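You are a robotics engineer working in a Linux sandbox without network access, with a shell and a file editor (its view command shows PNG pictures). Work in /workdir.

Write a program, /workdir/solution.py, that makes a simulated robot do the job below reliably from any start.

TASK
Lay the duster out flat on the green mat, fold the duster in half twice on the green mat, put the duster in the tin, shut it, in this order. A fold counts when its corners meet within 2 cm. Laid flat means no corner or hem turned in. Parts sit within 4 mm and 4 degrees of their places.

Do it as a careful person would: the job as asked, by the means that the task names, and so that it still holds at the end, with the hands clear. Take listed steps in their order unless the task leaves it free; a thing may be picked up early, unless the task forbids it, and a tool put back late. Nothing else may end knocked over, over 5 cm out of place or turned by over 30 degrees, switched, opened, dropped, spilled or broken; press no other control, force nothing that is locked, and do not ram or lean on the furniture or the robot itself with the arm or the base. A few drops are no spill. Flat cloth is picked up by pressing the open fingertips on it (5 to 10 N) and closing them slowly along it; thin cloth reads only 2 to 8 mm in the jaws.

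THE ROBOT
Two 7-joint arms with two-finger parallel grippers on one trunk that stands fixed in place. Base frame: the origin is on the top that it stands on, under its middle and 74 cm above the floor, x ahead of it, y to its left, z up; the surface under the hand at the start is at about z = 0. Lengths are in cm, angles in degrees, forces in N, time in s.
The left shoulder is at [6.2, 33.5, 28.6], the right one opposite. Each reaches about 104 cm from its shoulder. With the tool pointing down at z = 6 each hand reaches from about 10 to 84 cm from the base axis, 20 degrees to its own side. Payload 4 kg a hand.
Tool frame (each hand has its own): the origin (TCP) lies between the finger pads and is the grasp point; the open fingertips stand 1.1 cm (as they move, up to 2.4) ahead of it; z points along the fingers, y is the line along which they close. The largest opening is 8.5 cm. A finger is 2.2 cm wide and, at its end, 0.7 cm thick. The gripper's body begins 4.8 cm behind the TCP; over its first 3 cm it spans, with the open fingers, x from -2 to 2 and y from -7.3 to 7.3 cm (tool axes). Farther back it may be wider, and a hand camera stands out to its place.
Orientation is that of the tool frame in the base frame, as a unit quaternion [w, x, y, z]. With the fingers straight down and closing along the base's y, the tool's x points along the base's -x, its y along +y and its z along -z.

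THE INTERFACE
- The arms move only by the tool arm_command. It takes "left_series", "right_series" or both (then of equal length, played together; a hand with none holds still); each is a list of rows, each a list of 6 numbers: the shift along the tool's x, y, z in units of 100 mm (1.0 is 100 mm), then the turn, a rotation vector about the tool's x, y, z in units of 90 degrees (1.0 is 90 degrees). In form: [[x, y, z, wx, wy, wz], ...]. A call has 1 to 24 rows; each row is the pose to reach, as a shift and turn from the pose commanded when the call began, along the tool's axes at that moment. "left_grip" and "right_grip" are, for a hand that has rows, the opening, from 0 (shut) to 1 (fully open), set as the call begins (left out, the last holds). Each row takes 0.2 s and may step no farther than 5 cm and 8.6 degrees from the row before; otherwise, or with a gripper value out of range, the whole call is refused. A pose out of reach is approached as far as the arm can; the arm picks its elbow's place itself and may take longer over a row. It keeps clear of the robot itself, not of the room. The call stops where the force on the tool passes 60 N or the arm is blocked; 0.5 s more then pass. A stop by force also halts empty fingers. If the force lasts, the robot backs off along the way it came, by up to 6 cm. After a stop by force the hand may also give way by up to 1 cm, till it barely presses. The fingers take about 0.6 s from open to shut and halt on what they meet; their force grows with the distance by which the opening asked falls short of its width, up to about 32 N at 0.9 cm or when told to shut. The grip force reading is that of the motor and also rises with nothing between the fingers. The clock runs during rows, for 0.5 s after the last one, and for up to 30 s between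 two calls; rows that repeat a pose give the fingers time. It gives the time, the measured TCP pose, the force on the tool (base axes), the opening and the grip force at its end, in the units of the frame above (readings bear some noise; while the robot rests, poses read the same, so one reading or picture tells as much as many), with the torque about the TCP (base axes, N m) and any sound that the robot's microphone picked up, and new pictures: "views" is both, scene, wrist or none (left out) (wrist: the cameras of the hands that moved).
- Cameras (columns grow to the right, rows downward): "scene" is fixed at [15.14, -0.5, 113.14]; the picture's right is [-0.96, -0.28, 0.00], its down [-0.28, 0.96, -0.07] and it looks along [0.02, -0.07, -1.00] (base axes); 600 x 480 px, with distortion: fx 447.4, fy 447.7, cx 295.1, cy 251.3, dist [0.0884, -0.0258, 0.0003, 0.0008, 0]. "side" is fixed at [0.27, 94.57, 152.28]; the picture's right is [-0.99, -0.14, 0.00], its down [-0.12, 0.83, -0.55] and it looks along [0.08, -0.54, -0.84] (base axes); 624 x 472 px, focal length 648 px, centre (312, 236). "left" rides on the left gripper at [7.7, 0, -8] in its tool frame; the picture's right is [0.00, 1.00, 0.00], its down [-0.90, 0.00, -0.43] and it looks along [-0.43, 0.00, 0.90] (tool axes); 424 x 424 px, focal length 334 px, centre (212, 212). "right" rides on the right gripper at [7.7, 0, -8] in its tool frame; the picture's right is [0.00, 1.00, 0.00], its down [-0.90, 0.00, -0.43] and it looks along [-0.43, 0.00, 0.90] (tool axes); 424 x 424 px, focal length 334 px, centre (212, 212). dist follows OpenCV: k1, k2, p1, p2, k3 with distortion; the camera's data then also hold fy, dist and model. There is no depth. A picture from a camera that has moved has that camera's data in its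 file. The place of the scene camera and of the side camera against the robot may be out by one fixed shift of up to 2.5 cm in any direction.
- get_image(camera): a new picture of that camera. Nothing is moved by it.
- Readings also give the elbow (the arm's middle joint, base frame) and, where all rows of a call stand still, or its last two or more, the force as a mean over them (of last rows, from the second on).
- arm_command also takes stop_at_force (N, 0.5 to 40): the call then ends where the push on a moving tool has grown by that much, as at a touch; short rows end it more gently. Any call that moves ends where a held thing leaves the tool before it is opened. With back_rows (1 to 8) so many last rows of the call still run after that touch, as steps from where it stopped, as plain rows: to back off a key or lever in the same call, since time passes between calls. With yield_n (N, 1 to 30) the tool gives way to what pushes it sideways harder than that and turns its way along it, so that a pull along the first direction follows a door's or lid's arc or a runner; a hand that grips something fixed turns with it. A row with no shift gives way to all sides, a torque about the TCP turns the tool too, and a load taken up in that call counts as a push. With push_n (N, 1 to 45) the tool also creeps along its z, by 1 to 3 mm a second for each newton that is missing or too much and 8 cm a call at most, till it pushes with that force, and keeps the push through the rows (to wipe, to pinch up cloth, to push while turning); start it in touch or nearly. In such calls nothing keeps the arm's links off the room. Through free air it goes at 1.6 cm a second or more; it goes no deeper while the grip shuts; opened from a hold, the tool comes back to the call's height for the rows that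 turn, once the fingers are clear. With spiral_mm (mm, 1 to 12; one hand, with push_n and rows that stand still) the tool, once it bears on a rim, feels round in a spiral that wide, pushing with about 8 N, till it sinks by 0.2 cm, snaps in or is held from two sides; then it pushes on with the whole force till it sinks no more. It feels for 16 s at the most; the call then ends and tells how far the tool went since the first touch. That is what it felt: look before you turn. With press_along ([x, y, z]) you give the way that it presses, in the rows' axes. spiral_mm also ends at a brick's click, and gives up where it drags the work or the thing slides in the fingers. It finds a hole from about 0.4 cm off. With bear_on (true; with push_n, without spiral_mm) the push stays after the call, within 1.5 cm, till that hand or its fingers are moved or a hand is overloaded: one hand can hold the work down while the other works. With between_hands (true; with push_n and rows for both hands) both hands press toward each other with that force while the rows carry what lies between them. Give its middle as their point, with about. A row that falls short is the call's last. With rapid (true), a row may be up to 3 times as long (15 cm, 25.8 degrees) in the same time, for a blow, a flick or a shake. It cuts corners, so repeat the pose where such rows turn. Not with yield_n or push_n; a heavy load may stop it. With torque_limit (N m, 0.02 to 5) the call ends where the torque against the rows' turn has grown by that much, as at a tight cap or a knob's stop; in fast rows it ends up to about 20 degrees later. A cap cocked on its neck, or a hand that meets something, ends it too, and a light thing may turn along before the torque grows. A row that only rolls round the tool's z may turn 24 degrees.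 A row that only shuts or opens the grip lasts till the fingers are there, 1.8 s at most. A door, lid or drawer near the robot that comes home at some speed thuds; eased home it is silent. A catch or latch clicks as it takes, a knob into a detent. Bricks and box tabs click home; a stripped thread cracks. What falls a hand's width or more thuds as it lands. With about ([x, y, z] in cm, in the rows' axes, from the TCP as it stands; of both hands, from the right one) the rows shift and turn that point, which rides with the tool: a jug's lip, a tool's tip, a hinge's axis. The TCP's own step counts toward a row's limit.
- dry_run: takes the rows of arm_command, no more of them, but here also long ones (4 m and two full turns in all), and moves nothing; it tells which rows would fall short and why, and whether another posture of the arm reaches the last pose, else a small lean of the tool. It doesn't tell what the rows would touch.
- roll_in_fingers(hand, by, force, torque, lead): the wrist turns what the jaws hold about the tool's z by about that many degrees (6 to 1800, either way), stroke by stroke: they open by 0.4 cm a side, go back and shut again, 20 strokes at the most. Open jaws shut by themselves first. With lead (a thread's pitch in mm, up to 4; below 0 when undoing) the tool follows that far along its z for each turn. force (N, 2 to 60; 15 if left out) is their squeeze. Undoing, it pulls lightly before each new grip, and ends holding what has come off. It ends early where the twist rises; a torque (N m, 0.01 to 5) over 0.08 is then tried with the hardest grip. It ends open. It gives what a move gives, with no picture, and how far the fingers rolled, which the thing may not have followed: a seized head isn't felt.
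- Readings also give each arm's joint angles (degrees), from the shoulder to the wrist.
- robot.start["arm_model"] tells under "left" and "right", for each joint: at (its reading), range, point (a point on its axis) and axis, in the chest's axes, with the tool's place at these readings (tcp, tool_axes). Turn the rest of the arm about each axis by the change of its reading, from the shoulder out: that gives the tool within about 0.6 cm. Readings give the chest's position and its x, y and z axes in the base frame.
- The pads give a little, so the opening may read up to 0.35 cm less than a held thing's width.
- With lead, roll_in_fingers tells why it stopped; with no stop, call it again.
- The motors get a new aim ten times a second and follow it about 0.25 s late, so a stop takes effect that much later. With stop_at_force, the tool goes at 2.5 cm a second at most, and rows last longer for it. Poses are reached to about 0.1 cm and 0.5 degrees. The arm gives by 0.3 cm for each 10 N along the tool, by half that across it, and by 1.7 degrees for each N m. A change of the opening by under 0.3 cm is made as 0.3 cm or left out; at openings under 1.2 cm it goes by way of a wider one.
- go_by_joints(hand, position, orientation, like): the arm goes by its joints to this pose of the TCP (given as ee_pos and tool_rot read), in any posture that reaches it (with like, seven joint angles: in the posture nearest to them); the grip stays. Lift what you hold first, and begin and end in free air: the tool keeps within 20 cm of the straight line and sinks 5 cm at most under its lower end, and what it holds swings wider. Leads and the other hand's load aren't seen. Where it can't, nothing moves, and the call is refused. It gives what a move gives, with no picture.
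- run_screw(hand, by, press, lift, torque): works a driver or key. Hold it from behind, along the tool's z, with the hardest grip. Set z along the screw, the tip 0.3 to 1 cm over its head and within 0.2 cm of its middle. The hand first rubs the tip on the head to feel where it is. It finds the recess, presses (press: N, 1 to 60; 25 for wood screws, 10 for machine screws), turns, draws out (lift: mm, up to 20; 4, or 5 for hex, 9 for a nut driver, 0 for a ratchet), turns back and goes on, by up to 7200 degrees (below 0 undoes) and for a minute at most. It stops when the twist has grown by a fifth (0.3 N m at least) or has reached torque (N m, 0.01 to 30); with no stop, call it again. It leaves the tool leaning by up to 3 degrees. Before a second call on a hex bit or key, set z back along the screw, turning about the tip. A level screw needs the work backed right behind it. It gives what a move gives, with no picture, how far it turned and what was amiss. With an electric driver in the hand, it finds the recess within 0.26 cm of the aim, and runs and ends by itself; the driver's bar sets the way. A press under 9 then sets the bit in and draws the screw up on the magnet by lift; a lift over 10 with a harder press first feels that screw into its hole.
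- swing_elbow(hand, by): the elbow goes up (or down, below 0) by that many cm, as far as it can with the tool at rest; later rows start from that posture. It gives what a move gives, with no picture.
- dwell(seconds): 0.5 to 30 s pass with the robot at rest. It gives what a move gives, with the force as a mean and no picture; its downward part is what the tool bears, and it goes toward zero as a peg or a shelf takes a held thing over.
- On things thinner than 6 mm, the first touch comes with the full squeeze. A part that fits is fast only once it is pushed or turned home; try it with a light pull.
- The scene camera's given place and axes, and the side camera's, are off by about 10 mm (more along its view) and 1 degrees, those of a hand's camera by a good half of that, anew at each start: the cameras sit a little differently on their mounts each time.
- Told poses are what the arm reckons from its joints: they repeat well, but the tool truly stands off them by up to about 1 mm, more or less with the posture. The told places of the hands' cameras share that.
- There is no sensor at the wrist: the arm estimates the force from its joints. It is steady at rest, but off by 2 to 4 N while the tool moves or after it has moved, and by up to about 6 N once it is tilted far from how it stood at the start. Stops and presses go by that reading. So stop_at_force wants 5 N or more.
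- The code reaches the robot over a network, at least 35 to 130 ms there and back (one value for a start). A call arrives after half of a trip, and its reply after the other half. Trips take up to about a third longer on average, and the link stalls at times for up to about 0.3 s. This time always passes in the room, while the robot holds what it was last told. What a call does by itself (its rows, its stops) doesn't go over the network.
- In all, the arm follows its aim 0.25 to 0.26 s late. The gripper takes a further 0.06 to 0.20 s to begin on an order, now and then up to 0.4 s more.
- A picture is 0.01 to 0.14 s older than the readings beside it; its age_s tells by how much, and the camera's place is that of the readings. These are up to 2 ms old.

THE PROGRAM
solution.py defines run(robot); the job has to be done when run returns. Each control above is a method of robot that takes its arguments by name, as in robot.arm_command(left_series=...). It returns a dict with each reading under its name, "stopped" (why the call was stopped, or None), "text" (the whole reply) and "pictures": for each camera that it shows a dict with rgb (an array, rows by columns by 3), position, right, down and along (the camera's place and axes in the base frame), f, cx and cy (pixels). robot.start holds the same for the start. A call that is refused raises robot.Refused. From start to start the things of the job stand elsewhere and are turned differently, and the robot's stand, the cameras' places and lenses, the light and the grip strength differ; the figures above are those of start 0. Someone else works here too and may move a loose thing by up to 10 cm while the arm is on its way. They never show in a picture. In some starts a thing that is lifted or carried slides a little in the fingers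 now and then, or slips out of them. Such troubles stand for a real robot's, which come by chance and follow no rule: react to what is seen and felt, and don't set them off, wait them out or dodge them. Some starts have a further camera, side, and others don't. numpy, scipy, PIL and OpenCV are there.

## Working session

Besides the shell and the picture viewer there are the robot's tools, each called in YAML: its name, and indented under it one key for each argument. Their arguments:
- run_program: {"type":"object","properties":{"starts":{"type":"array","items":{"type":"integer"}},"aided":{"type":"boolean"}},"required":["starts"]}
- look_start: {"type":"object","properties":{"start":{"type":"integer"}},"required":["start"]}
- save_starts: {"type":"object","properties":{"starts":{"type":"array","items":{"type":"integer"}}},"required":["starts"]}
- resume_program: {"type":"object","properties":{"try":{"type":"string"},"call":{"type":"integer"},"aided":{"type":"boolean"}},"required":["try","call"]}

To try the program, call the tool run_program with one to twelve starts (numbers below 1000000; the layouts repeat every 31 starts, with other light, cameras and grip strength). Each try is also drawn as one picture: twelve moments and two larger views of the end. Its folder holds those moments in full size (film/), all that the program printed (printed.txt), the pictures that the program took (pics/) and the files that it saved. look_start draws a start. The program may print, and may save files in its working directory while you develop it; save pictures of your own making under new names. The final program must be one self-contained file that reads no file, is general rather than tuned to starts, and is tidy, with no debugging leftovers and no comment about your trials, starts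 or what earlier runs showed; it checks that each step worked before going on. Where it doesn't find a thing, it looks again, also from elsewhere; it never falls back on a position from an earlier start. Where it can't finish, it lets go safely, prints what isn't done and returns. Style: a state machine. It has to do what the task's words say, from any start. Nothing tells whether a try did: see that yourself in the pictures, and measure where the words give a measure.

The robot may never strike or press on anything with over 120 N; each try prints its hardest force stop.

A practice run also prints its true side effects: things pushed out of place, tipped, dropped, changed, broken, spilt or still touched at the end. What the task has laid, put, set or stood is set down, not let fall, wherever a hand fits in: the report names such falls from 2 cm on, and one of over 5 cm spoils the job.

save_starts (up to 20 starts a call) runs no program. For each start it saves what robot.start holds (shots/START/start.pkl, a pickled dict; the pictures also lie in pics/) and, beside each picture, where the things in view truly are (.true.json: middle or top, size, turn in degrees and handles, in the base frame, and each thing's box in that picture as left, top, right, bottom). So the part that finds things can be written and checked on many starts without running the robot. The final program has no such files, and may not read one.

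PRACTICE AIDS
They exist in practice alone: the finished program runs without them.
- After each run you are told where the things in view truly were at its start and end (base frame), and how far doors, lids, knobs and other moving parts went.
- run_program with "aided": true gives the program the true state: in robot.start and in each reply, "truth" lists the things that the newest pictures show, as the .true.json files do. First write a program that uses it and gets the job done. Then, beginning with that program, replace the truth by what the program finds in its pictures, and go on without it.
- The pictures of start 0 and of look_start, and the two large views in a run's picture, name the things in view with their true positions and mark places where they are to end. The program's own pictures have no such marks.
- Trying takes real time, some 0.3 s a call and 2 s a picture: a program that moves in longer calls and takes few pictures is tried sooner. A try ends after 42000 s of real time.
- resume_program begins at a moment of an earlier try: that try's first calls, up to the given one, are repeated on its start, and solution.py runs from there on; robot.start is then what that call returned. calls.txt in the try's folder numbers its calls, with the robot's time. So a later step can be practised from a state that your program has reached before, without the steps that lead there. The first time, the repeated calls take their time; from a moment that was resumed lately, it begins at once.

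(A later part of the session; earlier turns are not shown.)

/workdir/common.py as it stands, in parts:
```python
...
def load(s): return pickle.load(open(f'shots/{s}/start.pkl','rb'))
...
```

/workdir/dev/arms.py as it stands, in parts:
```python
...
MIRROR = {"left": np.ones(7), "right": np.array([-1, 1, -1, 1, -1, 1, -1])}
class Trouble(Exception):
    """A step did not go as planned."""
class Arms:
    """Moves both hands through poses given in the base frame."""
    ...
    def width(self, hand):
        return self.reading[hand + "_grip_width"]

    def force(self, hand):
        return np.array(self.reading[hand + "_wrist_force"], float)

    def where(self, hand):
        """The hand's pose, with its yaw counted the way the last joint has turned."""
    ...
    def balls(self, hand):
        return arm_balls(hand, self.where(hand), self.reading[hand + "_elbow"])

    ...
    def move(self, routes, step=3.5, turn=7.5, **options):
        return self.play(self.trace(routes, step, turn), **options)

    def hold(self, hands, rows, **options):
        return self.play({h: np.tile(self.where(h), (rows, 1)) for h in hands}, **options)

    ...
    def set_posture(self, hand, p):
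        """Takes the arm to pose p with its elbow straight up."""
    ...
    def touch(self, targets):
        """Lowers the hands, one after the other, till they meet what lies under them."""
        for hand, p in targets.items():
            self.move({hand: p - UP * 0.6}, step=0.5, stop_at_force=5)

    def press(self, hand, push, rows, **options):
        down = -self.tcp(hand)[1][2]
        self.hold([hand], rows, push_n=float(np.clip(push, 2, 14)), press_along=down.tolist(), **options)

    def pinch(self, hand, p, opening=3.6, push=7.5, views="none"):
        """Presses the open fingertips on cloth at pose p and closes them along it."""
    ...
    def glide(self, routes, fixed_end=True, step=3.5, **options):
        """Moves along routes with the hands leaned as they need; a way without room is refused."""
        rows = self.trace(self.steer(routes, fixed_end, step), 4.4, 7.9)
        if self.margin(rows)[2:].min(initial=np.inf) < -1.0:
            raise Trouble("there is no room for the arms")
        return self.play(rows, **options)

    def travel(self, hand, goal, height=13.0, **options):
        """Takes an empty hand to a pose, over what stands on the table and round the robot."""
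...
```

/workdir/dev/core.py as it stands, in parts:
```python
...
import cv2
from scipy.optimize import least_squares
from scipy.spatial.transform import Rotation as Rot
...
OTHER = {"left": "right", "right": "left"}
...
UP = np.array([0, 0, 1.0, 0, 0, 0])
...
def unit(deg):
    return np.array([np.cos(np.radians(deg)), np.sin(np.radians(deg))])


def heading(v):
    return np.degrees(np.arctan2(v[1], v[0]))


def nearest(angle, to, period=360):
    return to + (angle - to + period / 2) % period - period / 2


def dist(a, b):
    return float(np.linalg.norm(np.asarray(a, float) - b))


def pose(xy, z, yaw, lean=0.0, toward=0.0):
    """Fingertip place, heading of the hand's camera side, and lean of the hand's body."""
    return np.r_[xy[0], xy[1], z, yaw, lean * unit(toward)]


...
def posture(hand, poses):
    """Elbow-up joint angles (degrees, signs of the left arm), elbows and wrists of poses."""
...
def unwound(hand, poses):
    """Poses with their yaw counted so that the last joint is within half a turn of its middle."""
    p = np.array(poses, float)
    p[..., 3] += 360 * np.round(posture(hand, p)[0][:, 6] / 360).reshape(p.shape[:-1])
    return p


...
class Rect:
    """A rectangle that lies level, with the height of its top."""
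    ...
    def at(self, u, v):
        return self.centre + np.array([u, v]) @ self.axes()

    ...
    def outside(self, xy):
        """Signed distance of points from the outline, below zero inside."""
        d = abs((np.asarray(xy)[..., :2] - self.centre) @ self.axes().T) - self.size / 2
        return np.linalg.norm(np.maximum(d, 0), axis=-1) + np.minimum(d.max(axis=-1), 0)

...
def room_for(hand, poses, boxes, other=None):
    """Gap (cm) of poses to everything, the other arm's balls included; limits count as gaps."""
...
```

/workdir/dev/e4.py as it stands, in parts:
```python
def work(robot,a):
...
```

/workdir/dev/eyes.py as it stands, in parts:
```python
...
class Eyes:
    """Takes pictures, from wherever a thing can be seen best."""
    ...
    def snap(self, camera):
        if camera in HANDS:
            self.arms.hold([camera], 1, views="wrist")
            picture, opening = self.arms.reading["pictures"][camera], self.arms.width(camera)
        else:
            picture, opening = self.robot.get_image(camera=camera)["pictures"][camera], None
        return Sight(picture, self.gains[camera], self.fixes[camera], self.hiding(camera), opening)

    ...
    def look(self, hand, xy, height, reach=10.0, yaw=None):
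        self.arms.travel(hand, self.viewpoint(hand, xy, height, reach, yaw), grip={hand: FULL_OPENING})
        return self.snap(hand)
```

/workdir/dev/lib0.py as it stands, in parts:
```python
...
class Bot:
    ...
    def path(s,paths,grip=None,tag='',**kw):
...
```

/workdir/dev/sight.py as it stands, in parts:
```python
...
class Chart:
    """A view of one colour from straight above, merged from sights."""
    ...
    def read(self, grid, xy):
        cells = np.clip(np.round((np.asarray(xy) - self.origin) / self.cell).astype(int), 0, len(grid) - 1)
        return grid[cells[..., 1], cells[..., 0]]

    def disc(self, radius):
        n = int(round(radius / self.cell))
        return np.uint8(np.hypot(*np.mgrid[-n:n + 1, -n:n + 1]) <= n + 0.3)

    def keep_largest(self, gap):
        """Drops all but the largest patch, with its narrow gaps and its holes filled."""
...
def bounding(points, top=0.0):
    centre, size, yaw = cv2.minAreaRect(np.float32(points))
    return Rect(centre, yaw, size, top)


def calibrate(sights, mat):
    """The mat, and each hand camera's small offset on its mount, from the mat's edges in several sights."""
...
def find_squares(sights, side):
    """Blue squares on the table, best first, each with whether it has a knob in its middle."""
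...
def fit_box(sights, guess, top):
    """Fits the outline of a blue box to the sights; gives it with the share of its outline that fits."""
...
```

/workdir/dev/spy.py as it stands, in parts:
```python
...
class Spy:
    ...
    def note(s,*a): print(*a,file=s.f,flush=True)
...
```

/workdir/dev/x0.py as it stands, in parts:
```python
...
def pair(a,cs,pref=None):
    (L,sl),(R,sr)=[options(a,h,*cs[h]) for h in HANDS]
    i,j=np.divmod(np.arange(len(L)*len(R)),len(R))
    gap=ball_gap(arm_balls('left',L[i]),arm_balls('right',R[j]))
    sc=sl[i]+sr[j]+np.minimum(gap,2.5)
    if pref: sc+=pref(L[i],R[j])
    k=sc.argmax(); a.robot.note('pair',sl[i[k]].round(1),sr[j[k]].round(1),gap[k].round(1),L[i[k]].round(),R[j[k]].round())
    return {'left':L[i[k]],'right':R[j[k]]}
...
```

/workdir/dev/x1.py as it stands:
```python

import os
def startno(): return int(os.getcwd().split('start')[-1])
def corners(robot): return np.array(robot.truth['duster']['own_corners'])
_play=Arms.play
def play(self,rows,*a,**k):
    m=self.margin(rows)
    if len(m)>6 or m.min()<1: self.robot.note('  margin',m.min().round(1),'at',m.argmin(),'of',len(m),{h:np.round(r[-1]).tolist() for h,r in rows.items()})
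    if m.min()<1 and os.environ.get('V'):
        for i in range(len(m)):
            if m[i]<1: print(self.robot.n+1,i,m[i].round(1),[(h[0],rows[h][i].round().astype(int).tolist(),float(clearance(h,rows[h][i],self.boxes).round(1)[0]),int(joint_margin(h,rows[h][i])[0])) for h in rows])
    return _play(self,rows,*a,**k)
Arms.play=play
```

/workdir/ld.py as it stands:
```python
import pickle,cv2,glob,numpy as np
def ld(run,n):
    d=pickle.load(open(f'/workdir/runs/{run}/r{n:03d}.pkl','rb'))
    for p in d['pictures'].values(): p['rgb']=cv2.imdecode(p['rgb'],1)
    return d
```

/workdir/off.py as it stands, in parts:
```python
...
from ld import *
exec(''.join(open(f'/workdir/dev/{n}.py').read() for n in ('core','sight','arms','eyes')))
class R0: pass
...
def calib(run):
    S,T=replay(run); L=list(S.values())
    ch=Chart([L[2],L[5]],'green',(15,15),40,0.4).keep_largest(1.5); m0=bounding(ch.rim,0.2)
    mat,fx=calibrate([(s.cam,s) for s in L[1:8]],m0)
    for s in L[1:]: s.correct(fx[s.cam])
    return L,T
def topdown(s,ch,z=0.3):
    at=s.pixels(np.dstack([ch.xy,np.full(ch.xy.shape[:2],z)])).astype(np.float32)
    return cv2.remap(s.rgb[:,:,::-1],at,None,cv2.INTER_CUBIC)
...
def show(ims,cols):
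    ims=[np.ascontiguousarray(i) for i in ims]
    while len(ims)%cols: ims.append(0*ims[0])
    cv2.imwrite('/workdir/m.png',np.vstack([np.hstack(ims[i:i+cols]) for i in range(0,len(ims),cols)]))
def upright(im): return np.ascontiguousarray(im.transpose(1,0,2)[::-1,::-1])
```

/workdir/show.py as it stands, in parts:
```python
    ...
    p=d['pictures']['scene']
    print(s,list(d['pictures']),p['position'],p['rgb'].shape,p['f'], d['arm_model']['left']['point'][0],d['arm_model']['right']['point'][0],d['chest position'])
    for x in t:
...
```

View /workdir/m.png

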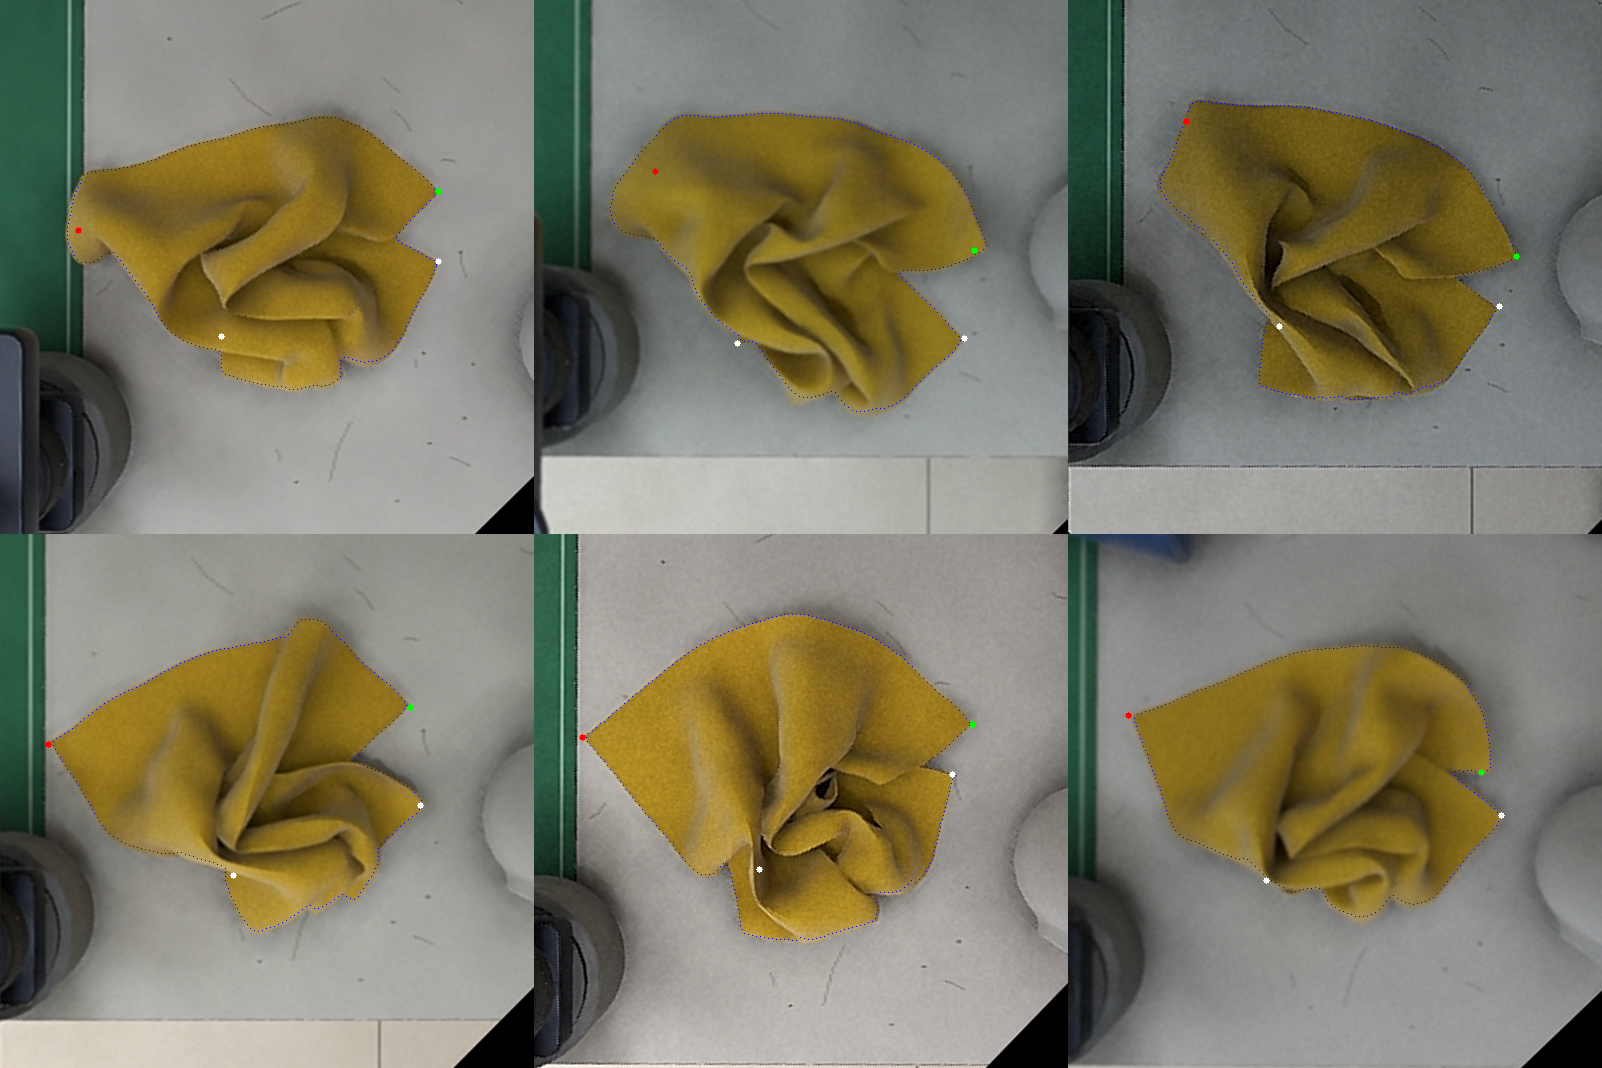

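```bash
cd /workdir; cat > dev/cloth.py <<'E'


# ---------------------------------------------------------------- the duster's outline

SIDE = 28.0
RIM_STEP = 0.1


class Tip:
    """A point of the outline that juts out; quality tells how much it looks like a plain corner."""

    def __init__(self, place, inward, quality, index=0):
        self.place, self.inward, self.quality, self.index = place, inward, quality, index


class Hem:
    """A stretch of the outline from the tip on its right to that on its left, as seen from inside."""

    def __init__(self, right, left, quality):
        self.tips, self.quality = (right, left), quality
        self.facing = heading(left.place - right.place) - 90


def line_through(points):
    """Middle of points and their direction, from the first to the last."""
    middle = points.mean(0)
    along = np.linalg.svd(points - middle, full_matrices=False)[2][0]
    return middle, along * np.sign(along @ (points[-1] - points[0]))


def cross(a, b):
    return a[..., 0] * b[..., 1] - a[..., 1] * b[..., 0]


class Outline(Chart):
    """The duster as seen from above: its rim, anticlockwise in even steps, and its tips."""

    def __init__(self, sights, centre, reach, z=0.3):
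        super().__init__(sights, "yellow", centre, reach, RIM_STEP, z)
        self.keep_largest(RIM_STEP)
        self.tips, self.open = [], np.zeros(len(self.rim), bool)
        if self.area > 4:
            rim = gaussian_filter1d(self.rim[::-1], 1.5, axis=0, mode="wrap")
            walked = np.r_[0, np.linalg.norm(np.diff(rim, axis=0), axis=1).cumsum()]
            self.rim = np.c_[tuple(np.interp(np.arange(0, walked[-1], RIM_STEP), walked, c) for c in rim.T)]
            self.open = self.read(cv2.erode(np.uint8(self.seen | self.mask), self.disc(0.4)), self.rim) > 0
            self.centre = self.xy[self.mask].mean(0)
            self.find_tips()

    def stretch(self, first, last):
        return np.arange(first, last) % len(self.rim)

    def find_tips(self):
        before, after = self.rim - np.roll(self.rim, 12, 0), np.roll(self.rim, -12, 0) - self.rim
        turn = np.degrees(np.arctan2(cross(before, after), (before * after).sum(1)))
        for i in np.flatnonzero((turn > 32) & (turn == maximum_filter1d(turn, 25, mode="wrap"))):
            if not self.open[self.stretch(i - 20, i + 20)].all():
                continue
            (a, to_tip), (b, away) = (line_through(self.rim[self.stretch(i + k, i + k + 17)]) for k in (-21, 5))
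            angle = 180 - np.degrees(np.arctan2(cross(to_tip, away), to_tip @ away))
            apex = a + to_tip * cross(b - a, away) / max(cross(to_tip, away), 0.2)
            blunt = np.linalg.norm(self.rim[self.stretch(i - 5, i + 6)] - apex, axis=1).min()
            quality = np.exp(-((angle - 88) / 26)**2 - (max(blunt - 0.2, 0) / 0.3)**2)
            self.tips.append(Tip(apex if blunt < 0.4 else self.rim[i], heading(away - to_tip), quality, i))

    def hems(self):
        """Pairs of tips that may be the two ends of one hem, the likeliest first."""
        found = []
        for right, left in permutations(self.tips, 2):
            arc = self.rim[self.stretch(right.index, left.index + len(self.rim) * (left.index < right.index))]
            chord = dist(right.place, left.place)
            if chord < 12 or chord > SIDE + 2:
                continue
            bends = np.diff(cv2.approxPolyDP(np.float32(arc), 0.4, False)[:, 0], axis=0)
            length = np.linalg.norm(bends, axis=1).sum()
            wiggle = abs(np.diff(np.unwrap(np.arctan2(bends[:, 1], bends[:, 0])))).sum()
            passed = sum(t.quality for t in self.tips if 0 < (t.index - right.index) % len(self.rim) < len(arc))
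            likely = np.exp(-((length - SIDE + 1) / 5.5)**2 - wiggle / 5 - passed)
            found.append(Hem(right, left, likely * (0.2 + right.quality) * (0.2 + left.quality) / 1.44))
        return sorted(found, key=lambda hem: -hem.quality)
E
sed -i 's/^from scipy.optimize import least_squares/from itertools import permutations\nfrom scipy.ndimage import gaussian_filter1d, maximum_filter1d\nfrom scipy.optimize import least_squares/' dev/core.py
sed -i "s/('core','sight','arms','eyes')/('core','sight','cloth','arms','eyes')/" off.py
cat >> off.py <<'E'
def draw(s,o,c=None,label='',size=530):
    im=upright(topdown(s,o)); k=size/len(im); im=cv2.resize(im,(size,size),interpolation=cv2.INTER_CUBIC)
    P=lambda p:tuple(int(v) for v in (size-(np.asarray(p)[:2]-o.origin)/o.cell*k-k/2)[::-1])
    for p,op in zip(o.rim[::3],o.open[::3]): cv2.circle(im,P(p),0,(255,0,0) if op else (0,0,255),-1)
    if c is not None:
        for i,p in enumerate(c): cv2.circle(im,P(p),2,(255,255,255),-1);cv2.putText(im,str(i),P(p),0,.45,(255,255,255),1)
    for t in o.tips:
        cv2.line(im,P(t.place),P(t.place+2*unit(t.inward)),(0,0,255),1); cv2.putText(im,f'{t.quality:.2f}',P(t.place-1.5*unit(t.inward)),0,.4,(0,0,200),1)
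    for j,h in enumerate(o.hems()[:3]):
        a,b=h.tips; col=[(0,160,0),(200,100,0),(90,90,90)][j]; cv2.line(im,P(a.place),P(b.place),col,1); cv2.putText(im,f'{h.quality:.2f}',P((a.place+b.place)/2),0,.5,col,2)
    cv2.putText(im,label,(3,14),0,.5,(0,0,255),1)
    return im
E
cat > t8.py <<'E'
from off import *
ims=[]
for run in sorted(glob.glob('runs/014_*')):
    L,T=calib(run[5:]); s=L[8]; c=np.array(T['duster']['own_corners'])
    o=Outline([s],T['duster']['centre'],16)
    ims.append(draw(s,o,c,run))
show(ims,3)
E
python3 t8.py
```

```text
(no output)
```

View /workdir/m.png

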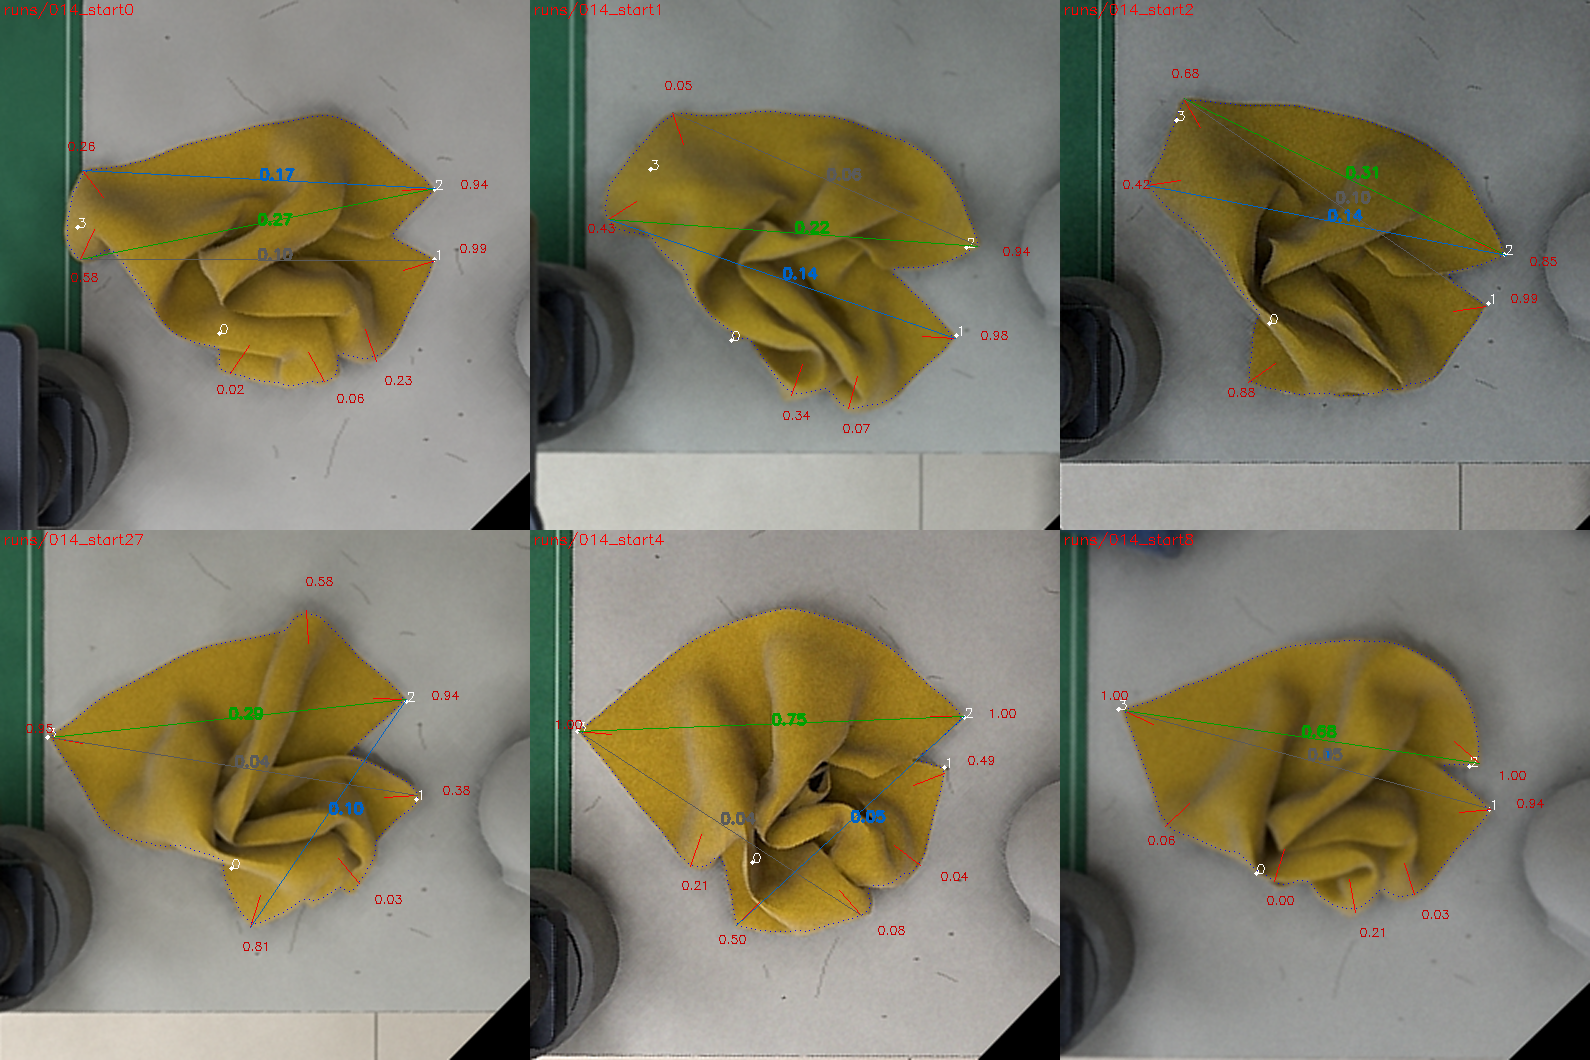

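```bash
cd /workdir; cat > dev/work.py <<'E'


# ---------------------------------------------------------------- handling

PARK = {"left": pose((42, 27), 28, 0), "right": pose((37, -36), 28, 0)}
ROOM = [Rect((115, 0), 0, (100, 400), 200), Rect((0, -111), 0, (400, 100), 200), Rect((50, 92), 0, (28, 100), 32)]
TIN_SIDE, TIN_HEIGHT, TIN_WALL = 18.6, 5.0, 0.5
LID_HEIGHT = 1.5
PINCH_DEPTH = 2.4
SPAN = 21.5
LAY_PATH = ((-36, 30), (-31, 24), (-22, 21), (-13, 14), (-4, 6), (0, 1.5))


class Scene:
    """Finds the things and keeps where they were last seen."""

    def __init__(self, arms, eyes):
        self.arms, self.eyes = arms, eyes
        self.mat = self.tin = self.lid = self.duster = None
        arms.boxes = list(ROOM)

    def park(self, *hands):
        for hand in hands:
            if dist(self.arms.where(hand)[:3], PARK[hand][:3]) > 2:
                self.arms.travel(hand, unwound(hand, PARK[hand]))

    def note_boxes(self):
        self.arms.boxes = ROOM + [box for box in (self.tin, self.lid) if box]

    def survey(self):
        """Finds the mat, and by it how the hand cameras sit on their mounts."""
        overview = self.eyes.snap("scene")
        chart = Chart([overview], "green", (25, 0), 55, 0.5).keep_largest(2.0)
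        if chart.area < 600:
            raise Trouble("the mat is not in sight")
        rough = bounding(chart.rim, 0.2)
        corner = max(rough.corners(), key=lambda c: c[0] - c[1])
        near = corner + (rough.centre - corner) * 0.35
        views = {"right": ((rough.centre, 56, 18, 70), (near, 26, 8, -30), (near, 32, 8, 170)),
                 "left": ((near, 32, 8, -140), (near, 26, 8, 50), (rough.centre, 56, 18, -40))}
        sights = []
        for hand, places in views.items():
            self.park(OTHER[hand])
            sights += [(hand, self.eyes.look(hand, *place)) for place in places]
        wide = Chart([sights[0][1], sights[-1][1]], "green", rough.centre, 35, 0.4).keep_largest(1.5)
        self.mat, fixes = calibrate(sights, bounding(wide.rim, 0.2))
        self.eyes.fixes.update(fixes)
        self.duster = Chart([overview], "yellow", (25, -10), 45, 0.5).keep_largest(1.0).rim.mean(0)

    def find_boxes(self):
        """Finds the tin and its lid."""
        sights = [self.eyes.look("right", np.array([36, -22]), 62, 20)]
        for square, knob in find_squares(sights, TIN_SIDE):
            box, _ = fit_box(sights, square, LID_HEIGHT if knob else TIN_HEIGHT)
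            setattr(self, "lid" if knob else "tin", box)
        self.note_boxes()

    def find_duster(self, hand="left"):
        """The duster's whole outline."""
        sights = [self.eyes.look(hand, self.duster, 48, 16)]
        outline = Outline(sights, self.duster, 27)
        self.duster = outline.centre
        return outline


def pinch_options(spot, yaw):
    """Poses for a pinch with the camera's side toward or away from yaw, and how far each is from the ideal."""
    ways = np.array(list(product((0, 180), (0, -12, 12, -24, 24), (0, -6, 6, -12, 12, -18, 18))))
    poses = np.array([pose(spot, 0.3, yaw + side + twist, lean, yaw + side + twist) for side, twist, lean in ways])
    return poses, (ways[:, 1] / 24)**2 + (ways[:, 2] / 12)**2


class Hands:
    """The ways in which the hands take and move things."""

    def __init__(self, arms, eyes, scene):
        self.arms, self.eyes, self.scene = arms, eyes, scene

    def choose(self, hand, poses, cost, later=(), beside=True):
        """The cheapest of poses that has room and lets the hand turn on to later (place, turn) pairs."""
        poses = unwound(hand, poses)
        other = self.arms.balls(OTHER[hand]) if beside else None
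        room = np.minimum(room_for(hand, poses, self.arms.boxes, other),
                          room_for(hand, poses + 9 * UP, self.arms.boxes, other) + 1)
        rolls = [posture(hand, np.array([pose(xy, 10, yaw + turn) for yaw in poses[:, 3]]))[0][:, 6] for xy, turn in later]
        cost = cost + 2 * np.maximum(2 - room, 0)**2 + sum(np.maximum(abs(q) - 145, 0)**2 / 100 for q in rolls)
        return poses[cost.argmin()], cost.min()

    def tip_pose(self, hand, tip, later=(), beside=True):
        spot = tip.place + PINCH_DEPTH * unit(tip.inward)
        return self.choose(hand, *pinch_options(spot, tip.inward), later, beside)

    def hover(self, hand, p, opening):
        """Takes the hand over pose p, with its camera nearly above the fingertips' place, and looks."""
        over = np.array([p + np.r_[-back * unit(p[3]), 11, 0, 0, 0] for back in (5, 2.5, 0)])
        room = room_for(hand, over, self.arms.boxes, self.arms.balls(OTHER[hand]))
        self.arms.travel(hand, over[np.minimum(room, 1.5).argmax()], grip={hand: opening})
        return self.eyes.snap(hand)

    def take_tip(self, hand, tip, later=()):
        """Pinches the duster at a tip; gives the hand's yaw against the tip's inward direction."""
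        for _ in range(3):
            p, _ = self.tip_pose(hand, tip, later)
            close = Outline([self.hover(hand, p, 3.6)], tip.place, 9)
            again = min(close.tips, key=lambda t: dist(t.place, tip.place), default=None)
            if again is None or dist(again.place, tip.place) > 3:
                raise Trouble("the duster's corner is not where it was")
            twist = nearest(again.inward - tip.inward, 0)
            p[:2], p[3] = again.place + PINCH_DEPTH * unit(again.inward), p[3] + np.clip(twist, -10, 10)
            tip = again
            self.arms.move({hand: p + 4 * UP})
            if self.arms.pinch(hand, p):
                return p[3] - tip.inward
            self.arms.move({hand: p + 6 * UP}, grip={hand: 3.6})
        raise Trouble("the duster's corner does not come into the fingers")

    def carry(self, routes, **options):
        """Moves hands that hold the duster, and makes sure that they still do."""
        arrived = self.arms.glide(routes, fixed_end=False, step=2.5, **options)
        if min(self.arms.width(hand) for hand in routes) < 0.1:
            raise Trouble("the duster slipped out of the fingers")
        if not arrived:
            raise Trouble("the hands were stopped on their way")

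    def let_go(self, *hands):
        """Sets held cloth down, spreads it with the opening fingers and lifts the hands."""
        for hand in hands:
            p, push = self.arms.where(hand), 4 + np.clip(self.arms.force(hand)[2], -1, 4)
            self.arms.touch({hand: p - UP * (p[2] - 0.2)})
            self.arms.press(hand, push, 5, grip={hand: 4.0})
        self.arms.glide({hand: self.arms.where(hand) + 10 * UP for hand in hands}, fixed_end=False)

    def move_tin(self, goal):
        """Takes the tin by a wall and sets it down at goal."""
        hand, tin = "right", self.scene.tin
        turn = goal.yaw - tin.yaw
        self.arms.boxes = list(ROOM)
        out = tin.yaw + np.repeat([0, 90, 180, 270], 2)
        reach = (TIN_SIDE - TIN_WALL) / 2
        poses = unwound(hand, [pose(tin.centre + reach * unit(a), 2.2, a + s) for a, s in zip(out, [90, -90] * 4)])
        ends = np.array([pose(goal.centre + reach * unit(a + turn), 2.2, p[3] + turn) for a, p in zip(out, poses)])
        room = np.minimum(room_for(hand, poses, ROOM), room_for(hand, ends, ROOM))
        best = (np.minimum(room, 5) - abs(poses[:, 3] - self.arms.where(hand)[3]) / 200).argmax()
        p, end = poses[best], ends[best]
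        self.arms.travel(hand, p + 7 * UP, grip={hand: 3.6})
        self.arms.move({hand: p}, step=1.0, stop_at_force=8)
        self.arms.hold([hand], 4, grip={hand: 0})
        self.arms.move({hand: [p + 1.5 * UP, end + 1.5 * UP]}, step=1.5, turn=5, views="wrist")
        self.arms.move({hand: end - 0.3 * UP}, step=0.5, stop_at_force=6)
        self.arms.hold([hand], 3, grip={hand: 3.0})
        self.arms.move({hand: end + 9 * UP})
        self.scene.tin = goal
        self.scene.note_boxes()


class Pair:
    """Both hands at the ends of a hem; order names them from the hem's right to its left."""

    def __init__(self, hands, order, offsets):
        self.hands, self.arms, self.order = hands, hands.arms, order
        here = [self.arms.where(hand) for hand in order]
        self.middle = (here[0][:2] + here[1][:2]) / 2
        self.facing = heading(here[1][:2] - here[0][:2]) - 90
        self.offsets = offsets

    def turned_to(self, facing):
        self.facing = nearest(self.facing, facing)
        for hand, side in zip(self.order, (-1, 1)):
            plain = self.facing + 180 + 45 * side
            self.offsets[hand] = nearest(plain + self.offsets[hand], self.arms.where(hand)[3]) - plain

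    def go(self, stops, **options):
        """Moves through stops of (middle, height, facing, span)."""
        self.hands.carry({hand: [pose(middle + side * span / 2 * unit(facing + 90), z,
                                      facing + 180 + 45 * side + self.offsets[hand])
                                 for middle, z, facing, span in stops]
                          for hand, side in zip(self.order, (-1, 1))}, **options)
E
sed -i 's/^from itertools import permutations/from itertools import permutations, product/' dev/core.py
cat > mk.sh <<'E'
cat dev/core.py dev/sight.py dev/cloth.py dev/arms.py dev/eyes.py dev/work.py dev/spy.py dev/x1.py dev/$1.py > solution.py; python3 -m py_compile solution.py
E
cat dev/fake.py
```

```text
# kinematic stand-in for the robot, to check plans offline
import numpy as np,pickle,copy,sys
from scipy.spatial.transform import Rotation as Rot
class Fake:
    class Refused(Exception): pass
    def __init__(s,start,S): s.start=start; s.r=copy.deepcopy(start); s.S=S; s.r['stopped']=None; s.r['text']=''; s.r['pictures']={}; s.t=0
    def _set(s,h,p,R):
        S=s.S; x,y,z,w=Rot.from_matrix(R).as_quat(); s.r[h+'_ee_pos']=p.round(2).tolist(); s.r[h+'_tool_rot']=[w,x,y,z]
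        a=S.Arms(s); a.reading=s.r; P=a.where(h); q,e,_=S.posture(h,P); s.r[h+'_joint angles']=(q[0]*S.MIRROR[h]).tolist(); s.r[h+'_elbow']=e[0].tolist()
    def arm_command(s,**k):
        for h in('left','right'):
            if h+'_series' in k:
                rows=np.array(k[h+'_series']); w,x,y,z=s.r[h+'_tool_rot']; R=Rot.from_quat([x,y,z,w]).as_matrix(); p=np.array(s.r[h+'_ee_pos'])
                z=np.vstack([np.zeros(6),rows]); m=3 if k.get('rapid') else 1
                Q=Rot.from_rotvec(z[:,3:]*90,degrees=True)
                if np.linalg.norm(np.diff(z[:,:3],axis=0),axis=1).max()>.5*m or np.degrees((Q[:-1].inv()*Q[1:]).magnitude()).max()>8.6*m: raise s.Refused('step')
                for r in rows: s._set(h,p+R@r[:3]*10,R@Rot.from_rotvec(r[3:]*90,degrees=True).as_matrix())
                if h+'_grip' in k: s.r[h+'_grip_width']=max(k[h+'_grip']*8.5,.2)
        s.t+=len(rows)*.2+.6; s.r['time']=round(s.t,1)
        return dict(copy.deepcopy(s.r),pictures=s.start['pictures'] if k.get('views','none')!='none' else {},truth=[])
    def go_by_joints(s,hand,position,orientation,like):
        w,x,y,z=orientation; s.r[hand+'_joint angles']=like; s._set(hand,np.array(position),Rot.from_quat([x,y,z,w]).as_matrix()); return copy.deepcopy(s.r)
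    def get_image(s,camera): return dict(time=None,pictures=s.start['pictures'],text='')
if __name__=='__main__':
    import os; sys.path.insert(0,'/workdir'); import solution as S; from ld import ld
    st=ld(sys.argv[1],int(sys.argv[2])); os.makedirs('/workdir/runs/fake_start3',exist_ok=True); os.chdir('/workdir/runs/fake_start3'); S.run(Fake(st,S))
```

```bash
cd /workdir; cat > dev/fake.py <<'E'
# kinematic stand-in for the robot with a crude renderer, to check plans offline:  fake.py LAYOUT
import numpy as np,pickle,copy,sys,cv2,json,time
from scipy.spatial.transform import Rotation as Rot
class Fake:
    class Refused(Exception): pass
    def __init__(s,n,S,flat=None):
        s.S=S; start=pickle.load(open(f'/workdir/shots/{n}/start.pkl','rb')); T={t['name']:t for t in json.load(open(f'/workdir/shots/{n}/pics/000_scene.true.json'))['things']}
        s.pics=start['pictures']; s.r={k:v for k,v in start.items() if k not in('pictures','arm_model')}; s.r.update(stopped=None,text=''); s.t=0
        s.tin=S.Rect(T['tin']['centre'],T['tin']['yaw'],18.6,5); s.lid=S.Rect(T['tin lid']['centre'],T['tin lid']['yaw'],18.8,1.5)
        c=np.array(T['duster']['own_corners'])[:,:2]; d=c[3]-c[2]; d/=np.linalg.norm(d); n_=np.array([d[1],-d[0]]); m=(c[2]+c[3])/2
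        s.poly=np.array([c[2],c[2]+6*(d+n_),m+7*n_,c[3]+6*(n_-d),c[3],c[3]-6*(n_+d),m-8*n_,c[2]+6*(d-n_)]); s.own=[6,7,0,4]
        if flat: s.poly=S.Rect(flat[:2],flat[2],flat[3:5]).corners(); s.own=[0,1,2,3]
        s.held={}; s.start=s.reply(['scene','left','right'])
    def picture(s,c):
        S=s.S; p=dict(s.pics[c])
        if c in S.HANDS:
            P,R=s.tcp(c); p.update(position=(P+R@[7.7,0,-8]).tolist(),right=R[:,1].tolist(),down=(R@[-.9026,0,-.4305]).tolist(),along=(R@[-.4305,0,.9026]).tolist())
        p.pop('dist',None); H,W=p['rgb'].shape[:2]; v,u=np.indices((H,W)); A=np.array([p['right'],p['down'],p['along']])
        ray=np.dstack([(u-p['cx'])/p['f'],(v-p['cy'])/p.get('fy',p['f']),np.ones((H,W))])@A; o=np.array(p['position'])
        g=lambda z:o[:2]+ray[...,:2]*((z-o[2])/np.minimum(ray[...,2:],-1e-3))
        im=np.full((H,W,3),150,np.uint8); im[S.Rect((15,17),0,(36.6,37.6)).outside(g(.2))<0]=(40,100,65)
        for z in(0,2.5,5): im[s.tin.outside(g(z))<0]=(30,50,105)
        G=np.zeros((1200,1200),np.uint8); cv2.fillPoly(G,[np.int32((s.poly+60)*10)],1); q=np.clip((g(.3)+60)*10+.5,0,1199).astype(int); im[G[q[...,1],q[...,0]]>0]=(170,130,20)
        for z in(s.lid.top-1.5,s.lid.top): im[s.lid.outside(g(z))<0]=(30,50,105)
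        im[np.linalg.norm(g(s.lid.top+1.2)-s.lid.centre,axis=-1)<1.4]=160
        p['rgb']=im; return p
    def tcp(s,h): w,x,y,z=s.r[h+'_tool_rot']; return np.array(s.r[h+'_ee_pos']),Rot.from_quat([x,y,z,w]).as_matrix()
    def where(s,h): a=s.S.Arms.__new__(s.S.Arms); a.reading=s.r; return a.where(h)
    def reply(s,cams):
        s.r['time']=round(s.t,1)
        return dict(copy.deepcopy(s.r),pictures={c:s.picture(c) for c in cams},truth=[dict(name='duster',own_corners=np.c_[s.poly[s.own],[.3]*4].round(1).tolist(),top_z=1,lies_open=.5)] if cams else [])
    def _set(s,h,p,R):
        S=s.S; x,y,z,w=Rot.from_matrix(R).as_quat(); s.r[h+'_ee_pos']=p.round(2).tolist(); s.r[h+'_tool_rot']=[w,x,y,z]
        q,e,_=S.posture(h,s.where(h)); s.r[h+'_joint angles']=(q[0]*S.MIRROR[h]).tolist(); s.r[h+'_elbow']=e[0].tolist()
    def arm_command(s,**k):
        S=s.S; hs=[h for h in S.HANDS if h+'_series' in k]; old={h:s.where(h) for h in hs}
        for h in hs:
            rows=np.array(k[h+'_series']); p,R=s.tcp(h); z=np.vstack([np.zeros(6),rows]); m=3 if k.get('rapid') else 1
            Q=Rot.from_rotvec(z[:,3:]*90,degrees=True); w=old[h]
            if len(rows)>24 or np.linalg.norm(np.diff(z[:,:3],axis=0),axis=1).max()>.5*m or np.degrees((Q[:-1].inv()*Q[1:]).magnitude()).max()>8.6*m: raise s.Refused('step')
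            if h+'_grip' in k:
                s.r[h+'_grip_width']=k[h+'_grip']*8.5
                if k[h+'_grip']>.05: s.held.pop(h,None)
                elif h not in s.held:
                    if w[2]<1 and cv2.pointPolygonTest(np.float32(s.poly),tuple(map(float,w[:2])),True)>-.5: s.held[h]='poly'
                    elif np.linalg.norm(w[:2]-s.lid.centre)<1.5: s.held[h]='lid'
                    elif abs(s.tin.outside(w[:2]))<1.5: s.held[h]='tin'
                if h in s.held: s.r[h+'_grip_width']=dict(poly=.22,tin=.4,lid=2.5)[s.held[h]]
            for r in rows: s._set(h,p+R@r[:3]*10,R@Rot.from_rotvec(r[3:]*90,degrees=True).as_matrix())
            if 'stop_at_force' in k and s.where(h)[2]<.3: p,R=s.tcp(h); s._set(h,p+[0,0,.3-s.where(h)[2]],R)
        cloth=[h for h in s.held if s.held[h]=='poly']
        if len(cloth)==2 and len(hs)==2:
            a,b=s.where('left'),s.where('right'); m=(a+b)[:2]/2; d=(a-b)[:2]/S.dist(a[:2],b[:2]); n=np.array([d[1],-d[0]]); mv=m-(old['left']+old['right'])[:2]/2
            if abs(mv@n)>2: s.dirn=n*np.sign(mv@n)
            if max(a[2],b[2])>10: s.high=max(a[2],b[2],getattr(s,'high',0))
            if a[2]<3 and getattr(s,'high',0):
                if s.high>24: r=S.Rect(m-12.3*s.dirn,S.heading(d),28)
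                else: r=S.Rect(m-(6.5 if S.dist(a[:2],b[:2])>17 else 6)*s.dirn,S.heading(d),(28 if S.dist(a[:2],b[:2])>17 else 14,14))
                s.poly=r.corners(); s.own=[0,1,2,3]; s.high=0
        else:
            for h in hs:
                if h in s.held:
                    w=s.where(h); t=np.radians(w[3]-old[h][3]); R=np.array([[np.cos(t),np.sin(t)],[-np.sin(t),np.cos(t)]])
                    if s.held[h]=='poly':
                        if len(cloth)==1: s.poly=(s.poly-old[h][:2])@(R if len(s.poly)==4 else np.eye(2))+w[:2]
                    else:
                        b=getattr(s,s.held[h]); b.centre=(b.centre-old[h][:2])@R+w[:2]; b.yaw+=np.degrees(t)
                        if s.held[h]=='lid': b.top+=w[2]-old[h][2]
        s.t+=len(rows)*.2+.6; v=k.get('views','none')
        return s.reply((hs if v in('wrist','both') else [])+(['scene'] if v in('scene','both') else []))
    def go_by_joints(s,hand,position,orientation,like):
        w,x,y,z=orientation; s.r[hand+'_joint angles']=like; s._set(hand,np.array(position),Rot.from_quat([x,y,z,w]).as_matrix()); return s.reply([])
    def dwell(s,seconds): s.t+=seconds; return s.reply([])
    def get_image(s,camera): r=s.reply([camera]); return dict(time=None,pictures=r['pictures'],text='',truth=r['truth'])
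if __name__=='__main__':
    import os; sys.path.insert(0,'/workdir'); import solution as S
    n=int(sys.argv[1]); d=f'/workdir/runs/fake_start{n}'; os.system(f'rm -rf {d}; mkdir -p {d}'); os.chdir(d)
    f=Fake(n%31,S,[float(v) for v in sys.argv[2:]]); t=time.process_time(); S.run(f); print('sim',round(f.t),'cpu',round(time.process_time()-t))
E
cat > dev/e7.py <<'E'
def parking(sc):
    keep=[Rect((34,17),0,(50,30)),Rect((18,-8),0,(38,30)),sc.lid]+ROOM[:2]
    best=None
    for x in np.arange(-6,22,1.0):
        for y in np.arange(-22,8,1.0):
            for t in range(-45,46,15):
                r=Rect(sc.tin.centre+[x,y],sc.tin.yaw+t,TIN_SIDE,TIN_HEIGHT); c=r.corners(); e=np.vstack([c,(c+np.roll(c,1,0))/2])
                cost=np.hypot(x,y)+abs(t)/10
                if (best is None or cost<best[0]) and min(min(k.outside(e).min(),r.outside(k.corners()).min()) for k in keep)>1: best=cost,r
    return best
def lay(pair,end,facing,brush,note):
    d=unit(facing); pair.turned_to(facing); f0=pair.facing; a=pair.arms
    span0=min(dist(a.where('left')[:2],a.where('right')[:2]),SPAN-2)
    if brush:
        pair.go([(pair.middle,8,f0,span0),(end-12*d,32,facing,SPAN-1.5)],views='wrist')
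        pair.go([(end-8*d,31,facing,SPAN),(end-12*d,22,facing,SPAN),(end-20*d,17,facing,SPAN),(end-33*d,17,facing,SPAN),(end-38*d,31,facing,SPAN)],views='wrist')
    else:
        pair.go([(pair.middle,8,f0,span0),(end-34*d,32,facing,SPAN-1.5)],views='wrist')
    pair.go([(end+s*d,z,facing,SPAN) for s,z in LAY_PATH],views='wrist')
    pair.hands.let_go(*pair.order)
def nearest_tip(robot,sc,hand,i,h=24):
    robot.get_image(camera='scene'); c=corners(robot)[i,:2]
    o=Outline([sc.eyes.look(hand,c,h,4)],c,12)
    t=min(o.tips,key=lambda t:dist(t.place,c)); robot.note('tip',i,c,t.place.round(1),round(t.quality,2)); return t
def run(robot):
    robot=Spy(robot); a=Arms(robot); e=Eyes(robot,a); sc=Scene(a,e); H=Hands(a,e,sc); n=startno(); var=n//31
    try:
        a.set_posture('right',PARK['right'])
        sc.survey(); o=sc.find_duster(); sc.park('left'); sc.find_boxes()
        cost,goal=parking(sc); robot.note('tin',sc.tin.centre,sc.tin.yaw,'->',goal.centre,goal.yaw)
        if cost>0: H.move_tin(goal)
        sc.park('right')
        hem=o.hems()[0]; R,L=hem.tips; off={}
        end=np.array([52.0,17]); later=lambda s,t:[(end+[0,11*s],nearest(180+45*s-t.inward,0))]
        robot.note('MARK first')
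        if var%2==0:
            off['left']=H.take_tip('left',L,later(1,L))
            w=a.where('left'); H.carry({'left':[w+2*UP,pose((29,13),2.5,nearest(225+off['left'],w[3]))]},views='wrist')
            R=nearest_tip(robot,sc,'right',2)
            off['right']=H.take_tip('right',R,later(-1,R))
        else:
            k=H.take_tip('left',R)
            w=a.where('left'); H.carry({'left':[w+2*UP,pose((26,-15),2.0,nearest(135+k,w[3]))]},views='wrist'); H.let_go('left')
            L=nearest_tip(robot,sc,'left',3)
            off['left']=H.take_tip('left',L,later(1,L))
            w=a.where('left'); H.carry({'left':[w+1.5*UP,w+[3,-1,1.5,0,0,0]]})
            R=nearest_tip(robot,sc,'right',2)
            off['right']=H.take_tip('right',R,later(-1,R))
        robot.note('MARK lay1')
        lay(Pair(H,('right','left'),off),end,0,var//2%2,robot.note)
        sc.park('right'); sc.duster=end-[12,0]; o=sc.find_duster()
        robot.note('MARK second')
        hem=min(o.hems()[:6],key=lambda h:abs(nearest(h.facing,180)-180)/30-h.quality); R,L=hem.tips; off={}
        T=Rect((15.6,15.8),20,28); end=T.at(0,12.3); later=lambda s,t:[(T.at(-11*s,12.3),nearest(290+45*s-t.inward,-70))]
        off['left']=H.take_tip('left',R,later(-1,R))
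        w=a.where('left'); H.carry({'left':[w+1.5*UP,w+np.r_[2.2*unit(hem.facing+90),1.5,0,0,0]]})
        off['right']=H.take_tip('right',L,later(1,L))
        robot.note('MARK lay2')
        lay(Pair(H,('left','right'),off),end,110,0,robot.note)
        sc.park('left'); sc.duster=T.centre; o=sc.find_duster('right')
        robot.note('MARK done')
    except Trouble as t:
        robot.note('TROUBLE',t); print(t); robot.get_image(camera='scene')
E
sh mk.sh e7; for n in 8 35; do V=1 python3 dev/fake.py $n; grep -E 'margin -|margin 0|MARK|TROUBLE|tin|tip' runs/fake_start$n/log.txt; done
```

```text
sim 171 cpu 8
tin [34.79660298 -1.24671474] 74.99508155365517 -> [47.79660298 -9.24671474] 89.99508155365517
MARK first
tip 2 [26.  -5.9] [25.9 -5.9] 0.99
MARK lay1
MARK second
MARK lay2
MARK done
sim 197 cpu 9
tin [ 41.28619186 -15.01806108] 40.04718269903714 -> [ 49.28619186 -15.01806108] 10.047182699037137
MARK first
tip 3 [25.3  6. ] [25.3  6. ] 0.99
tip 2 [ 29.1 -18.4] [ 29.1 -18.4] 0.99
MARK lay1
MARK second
MARK lay2
MARK done
```

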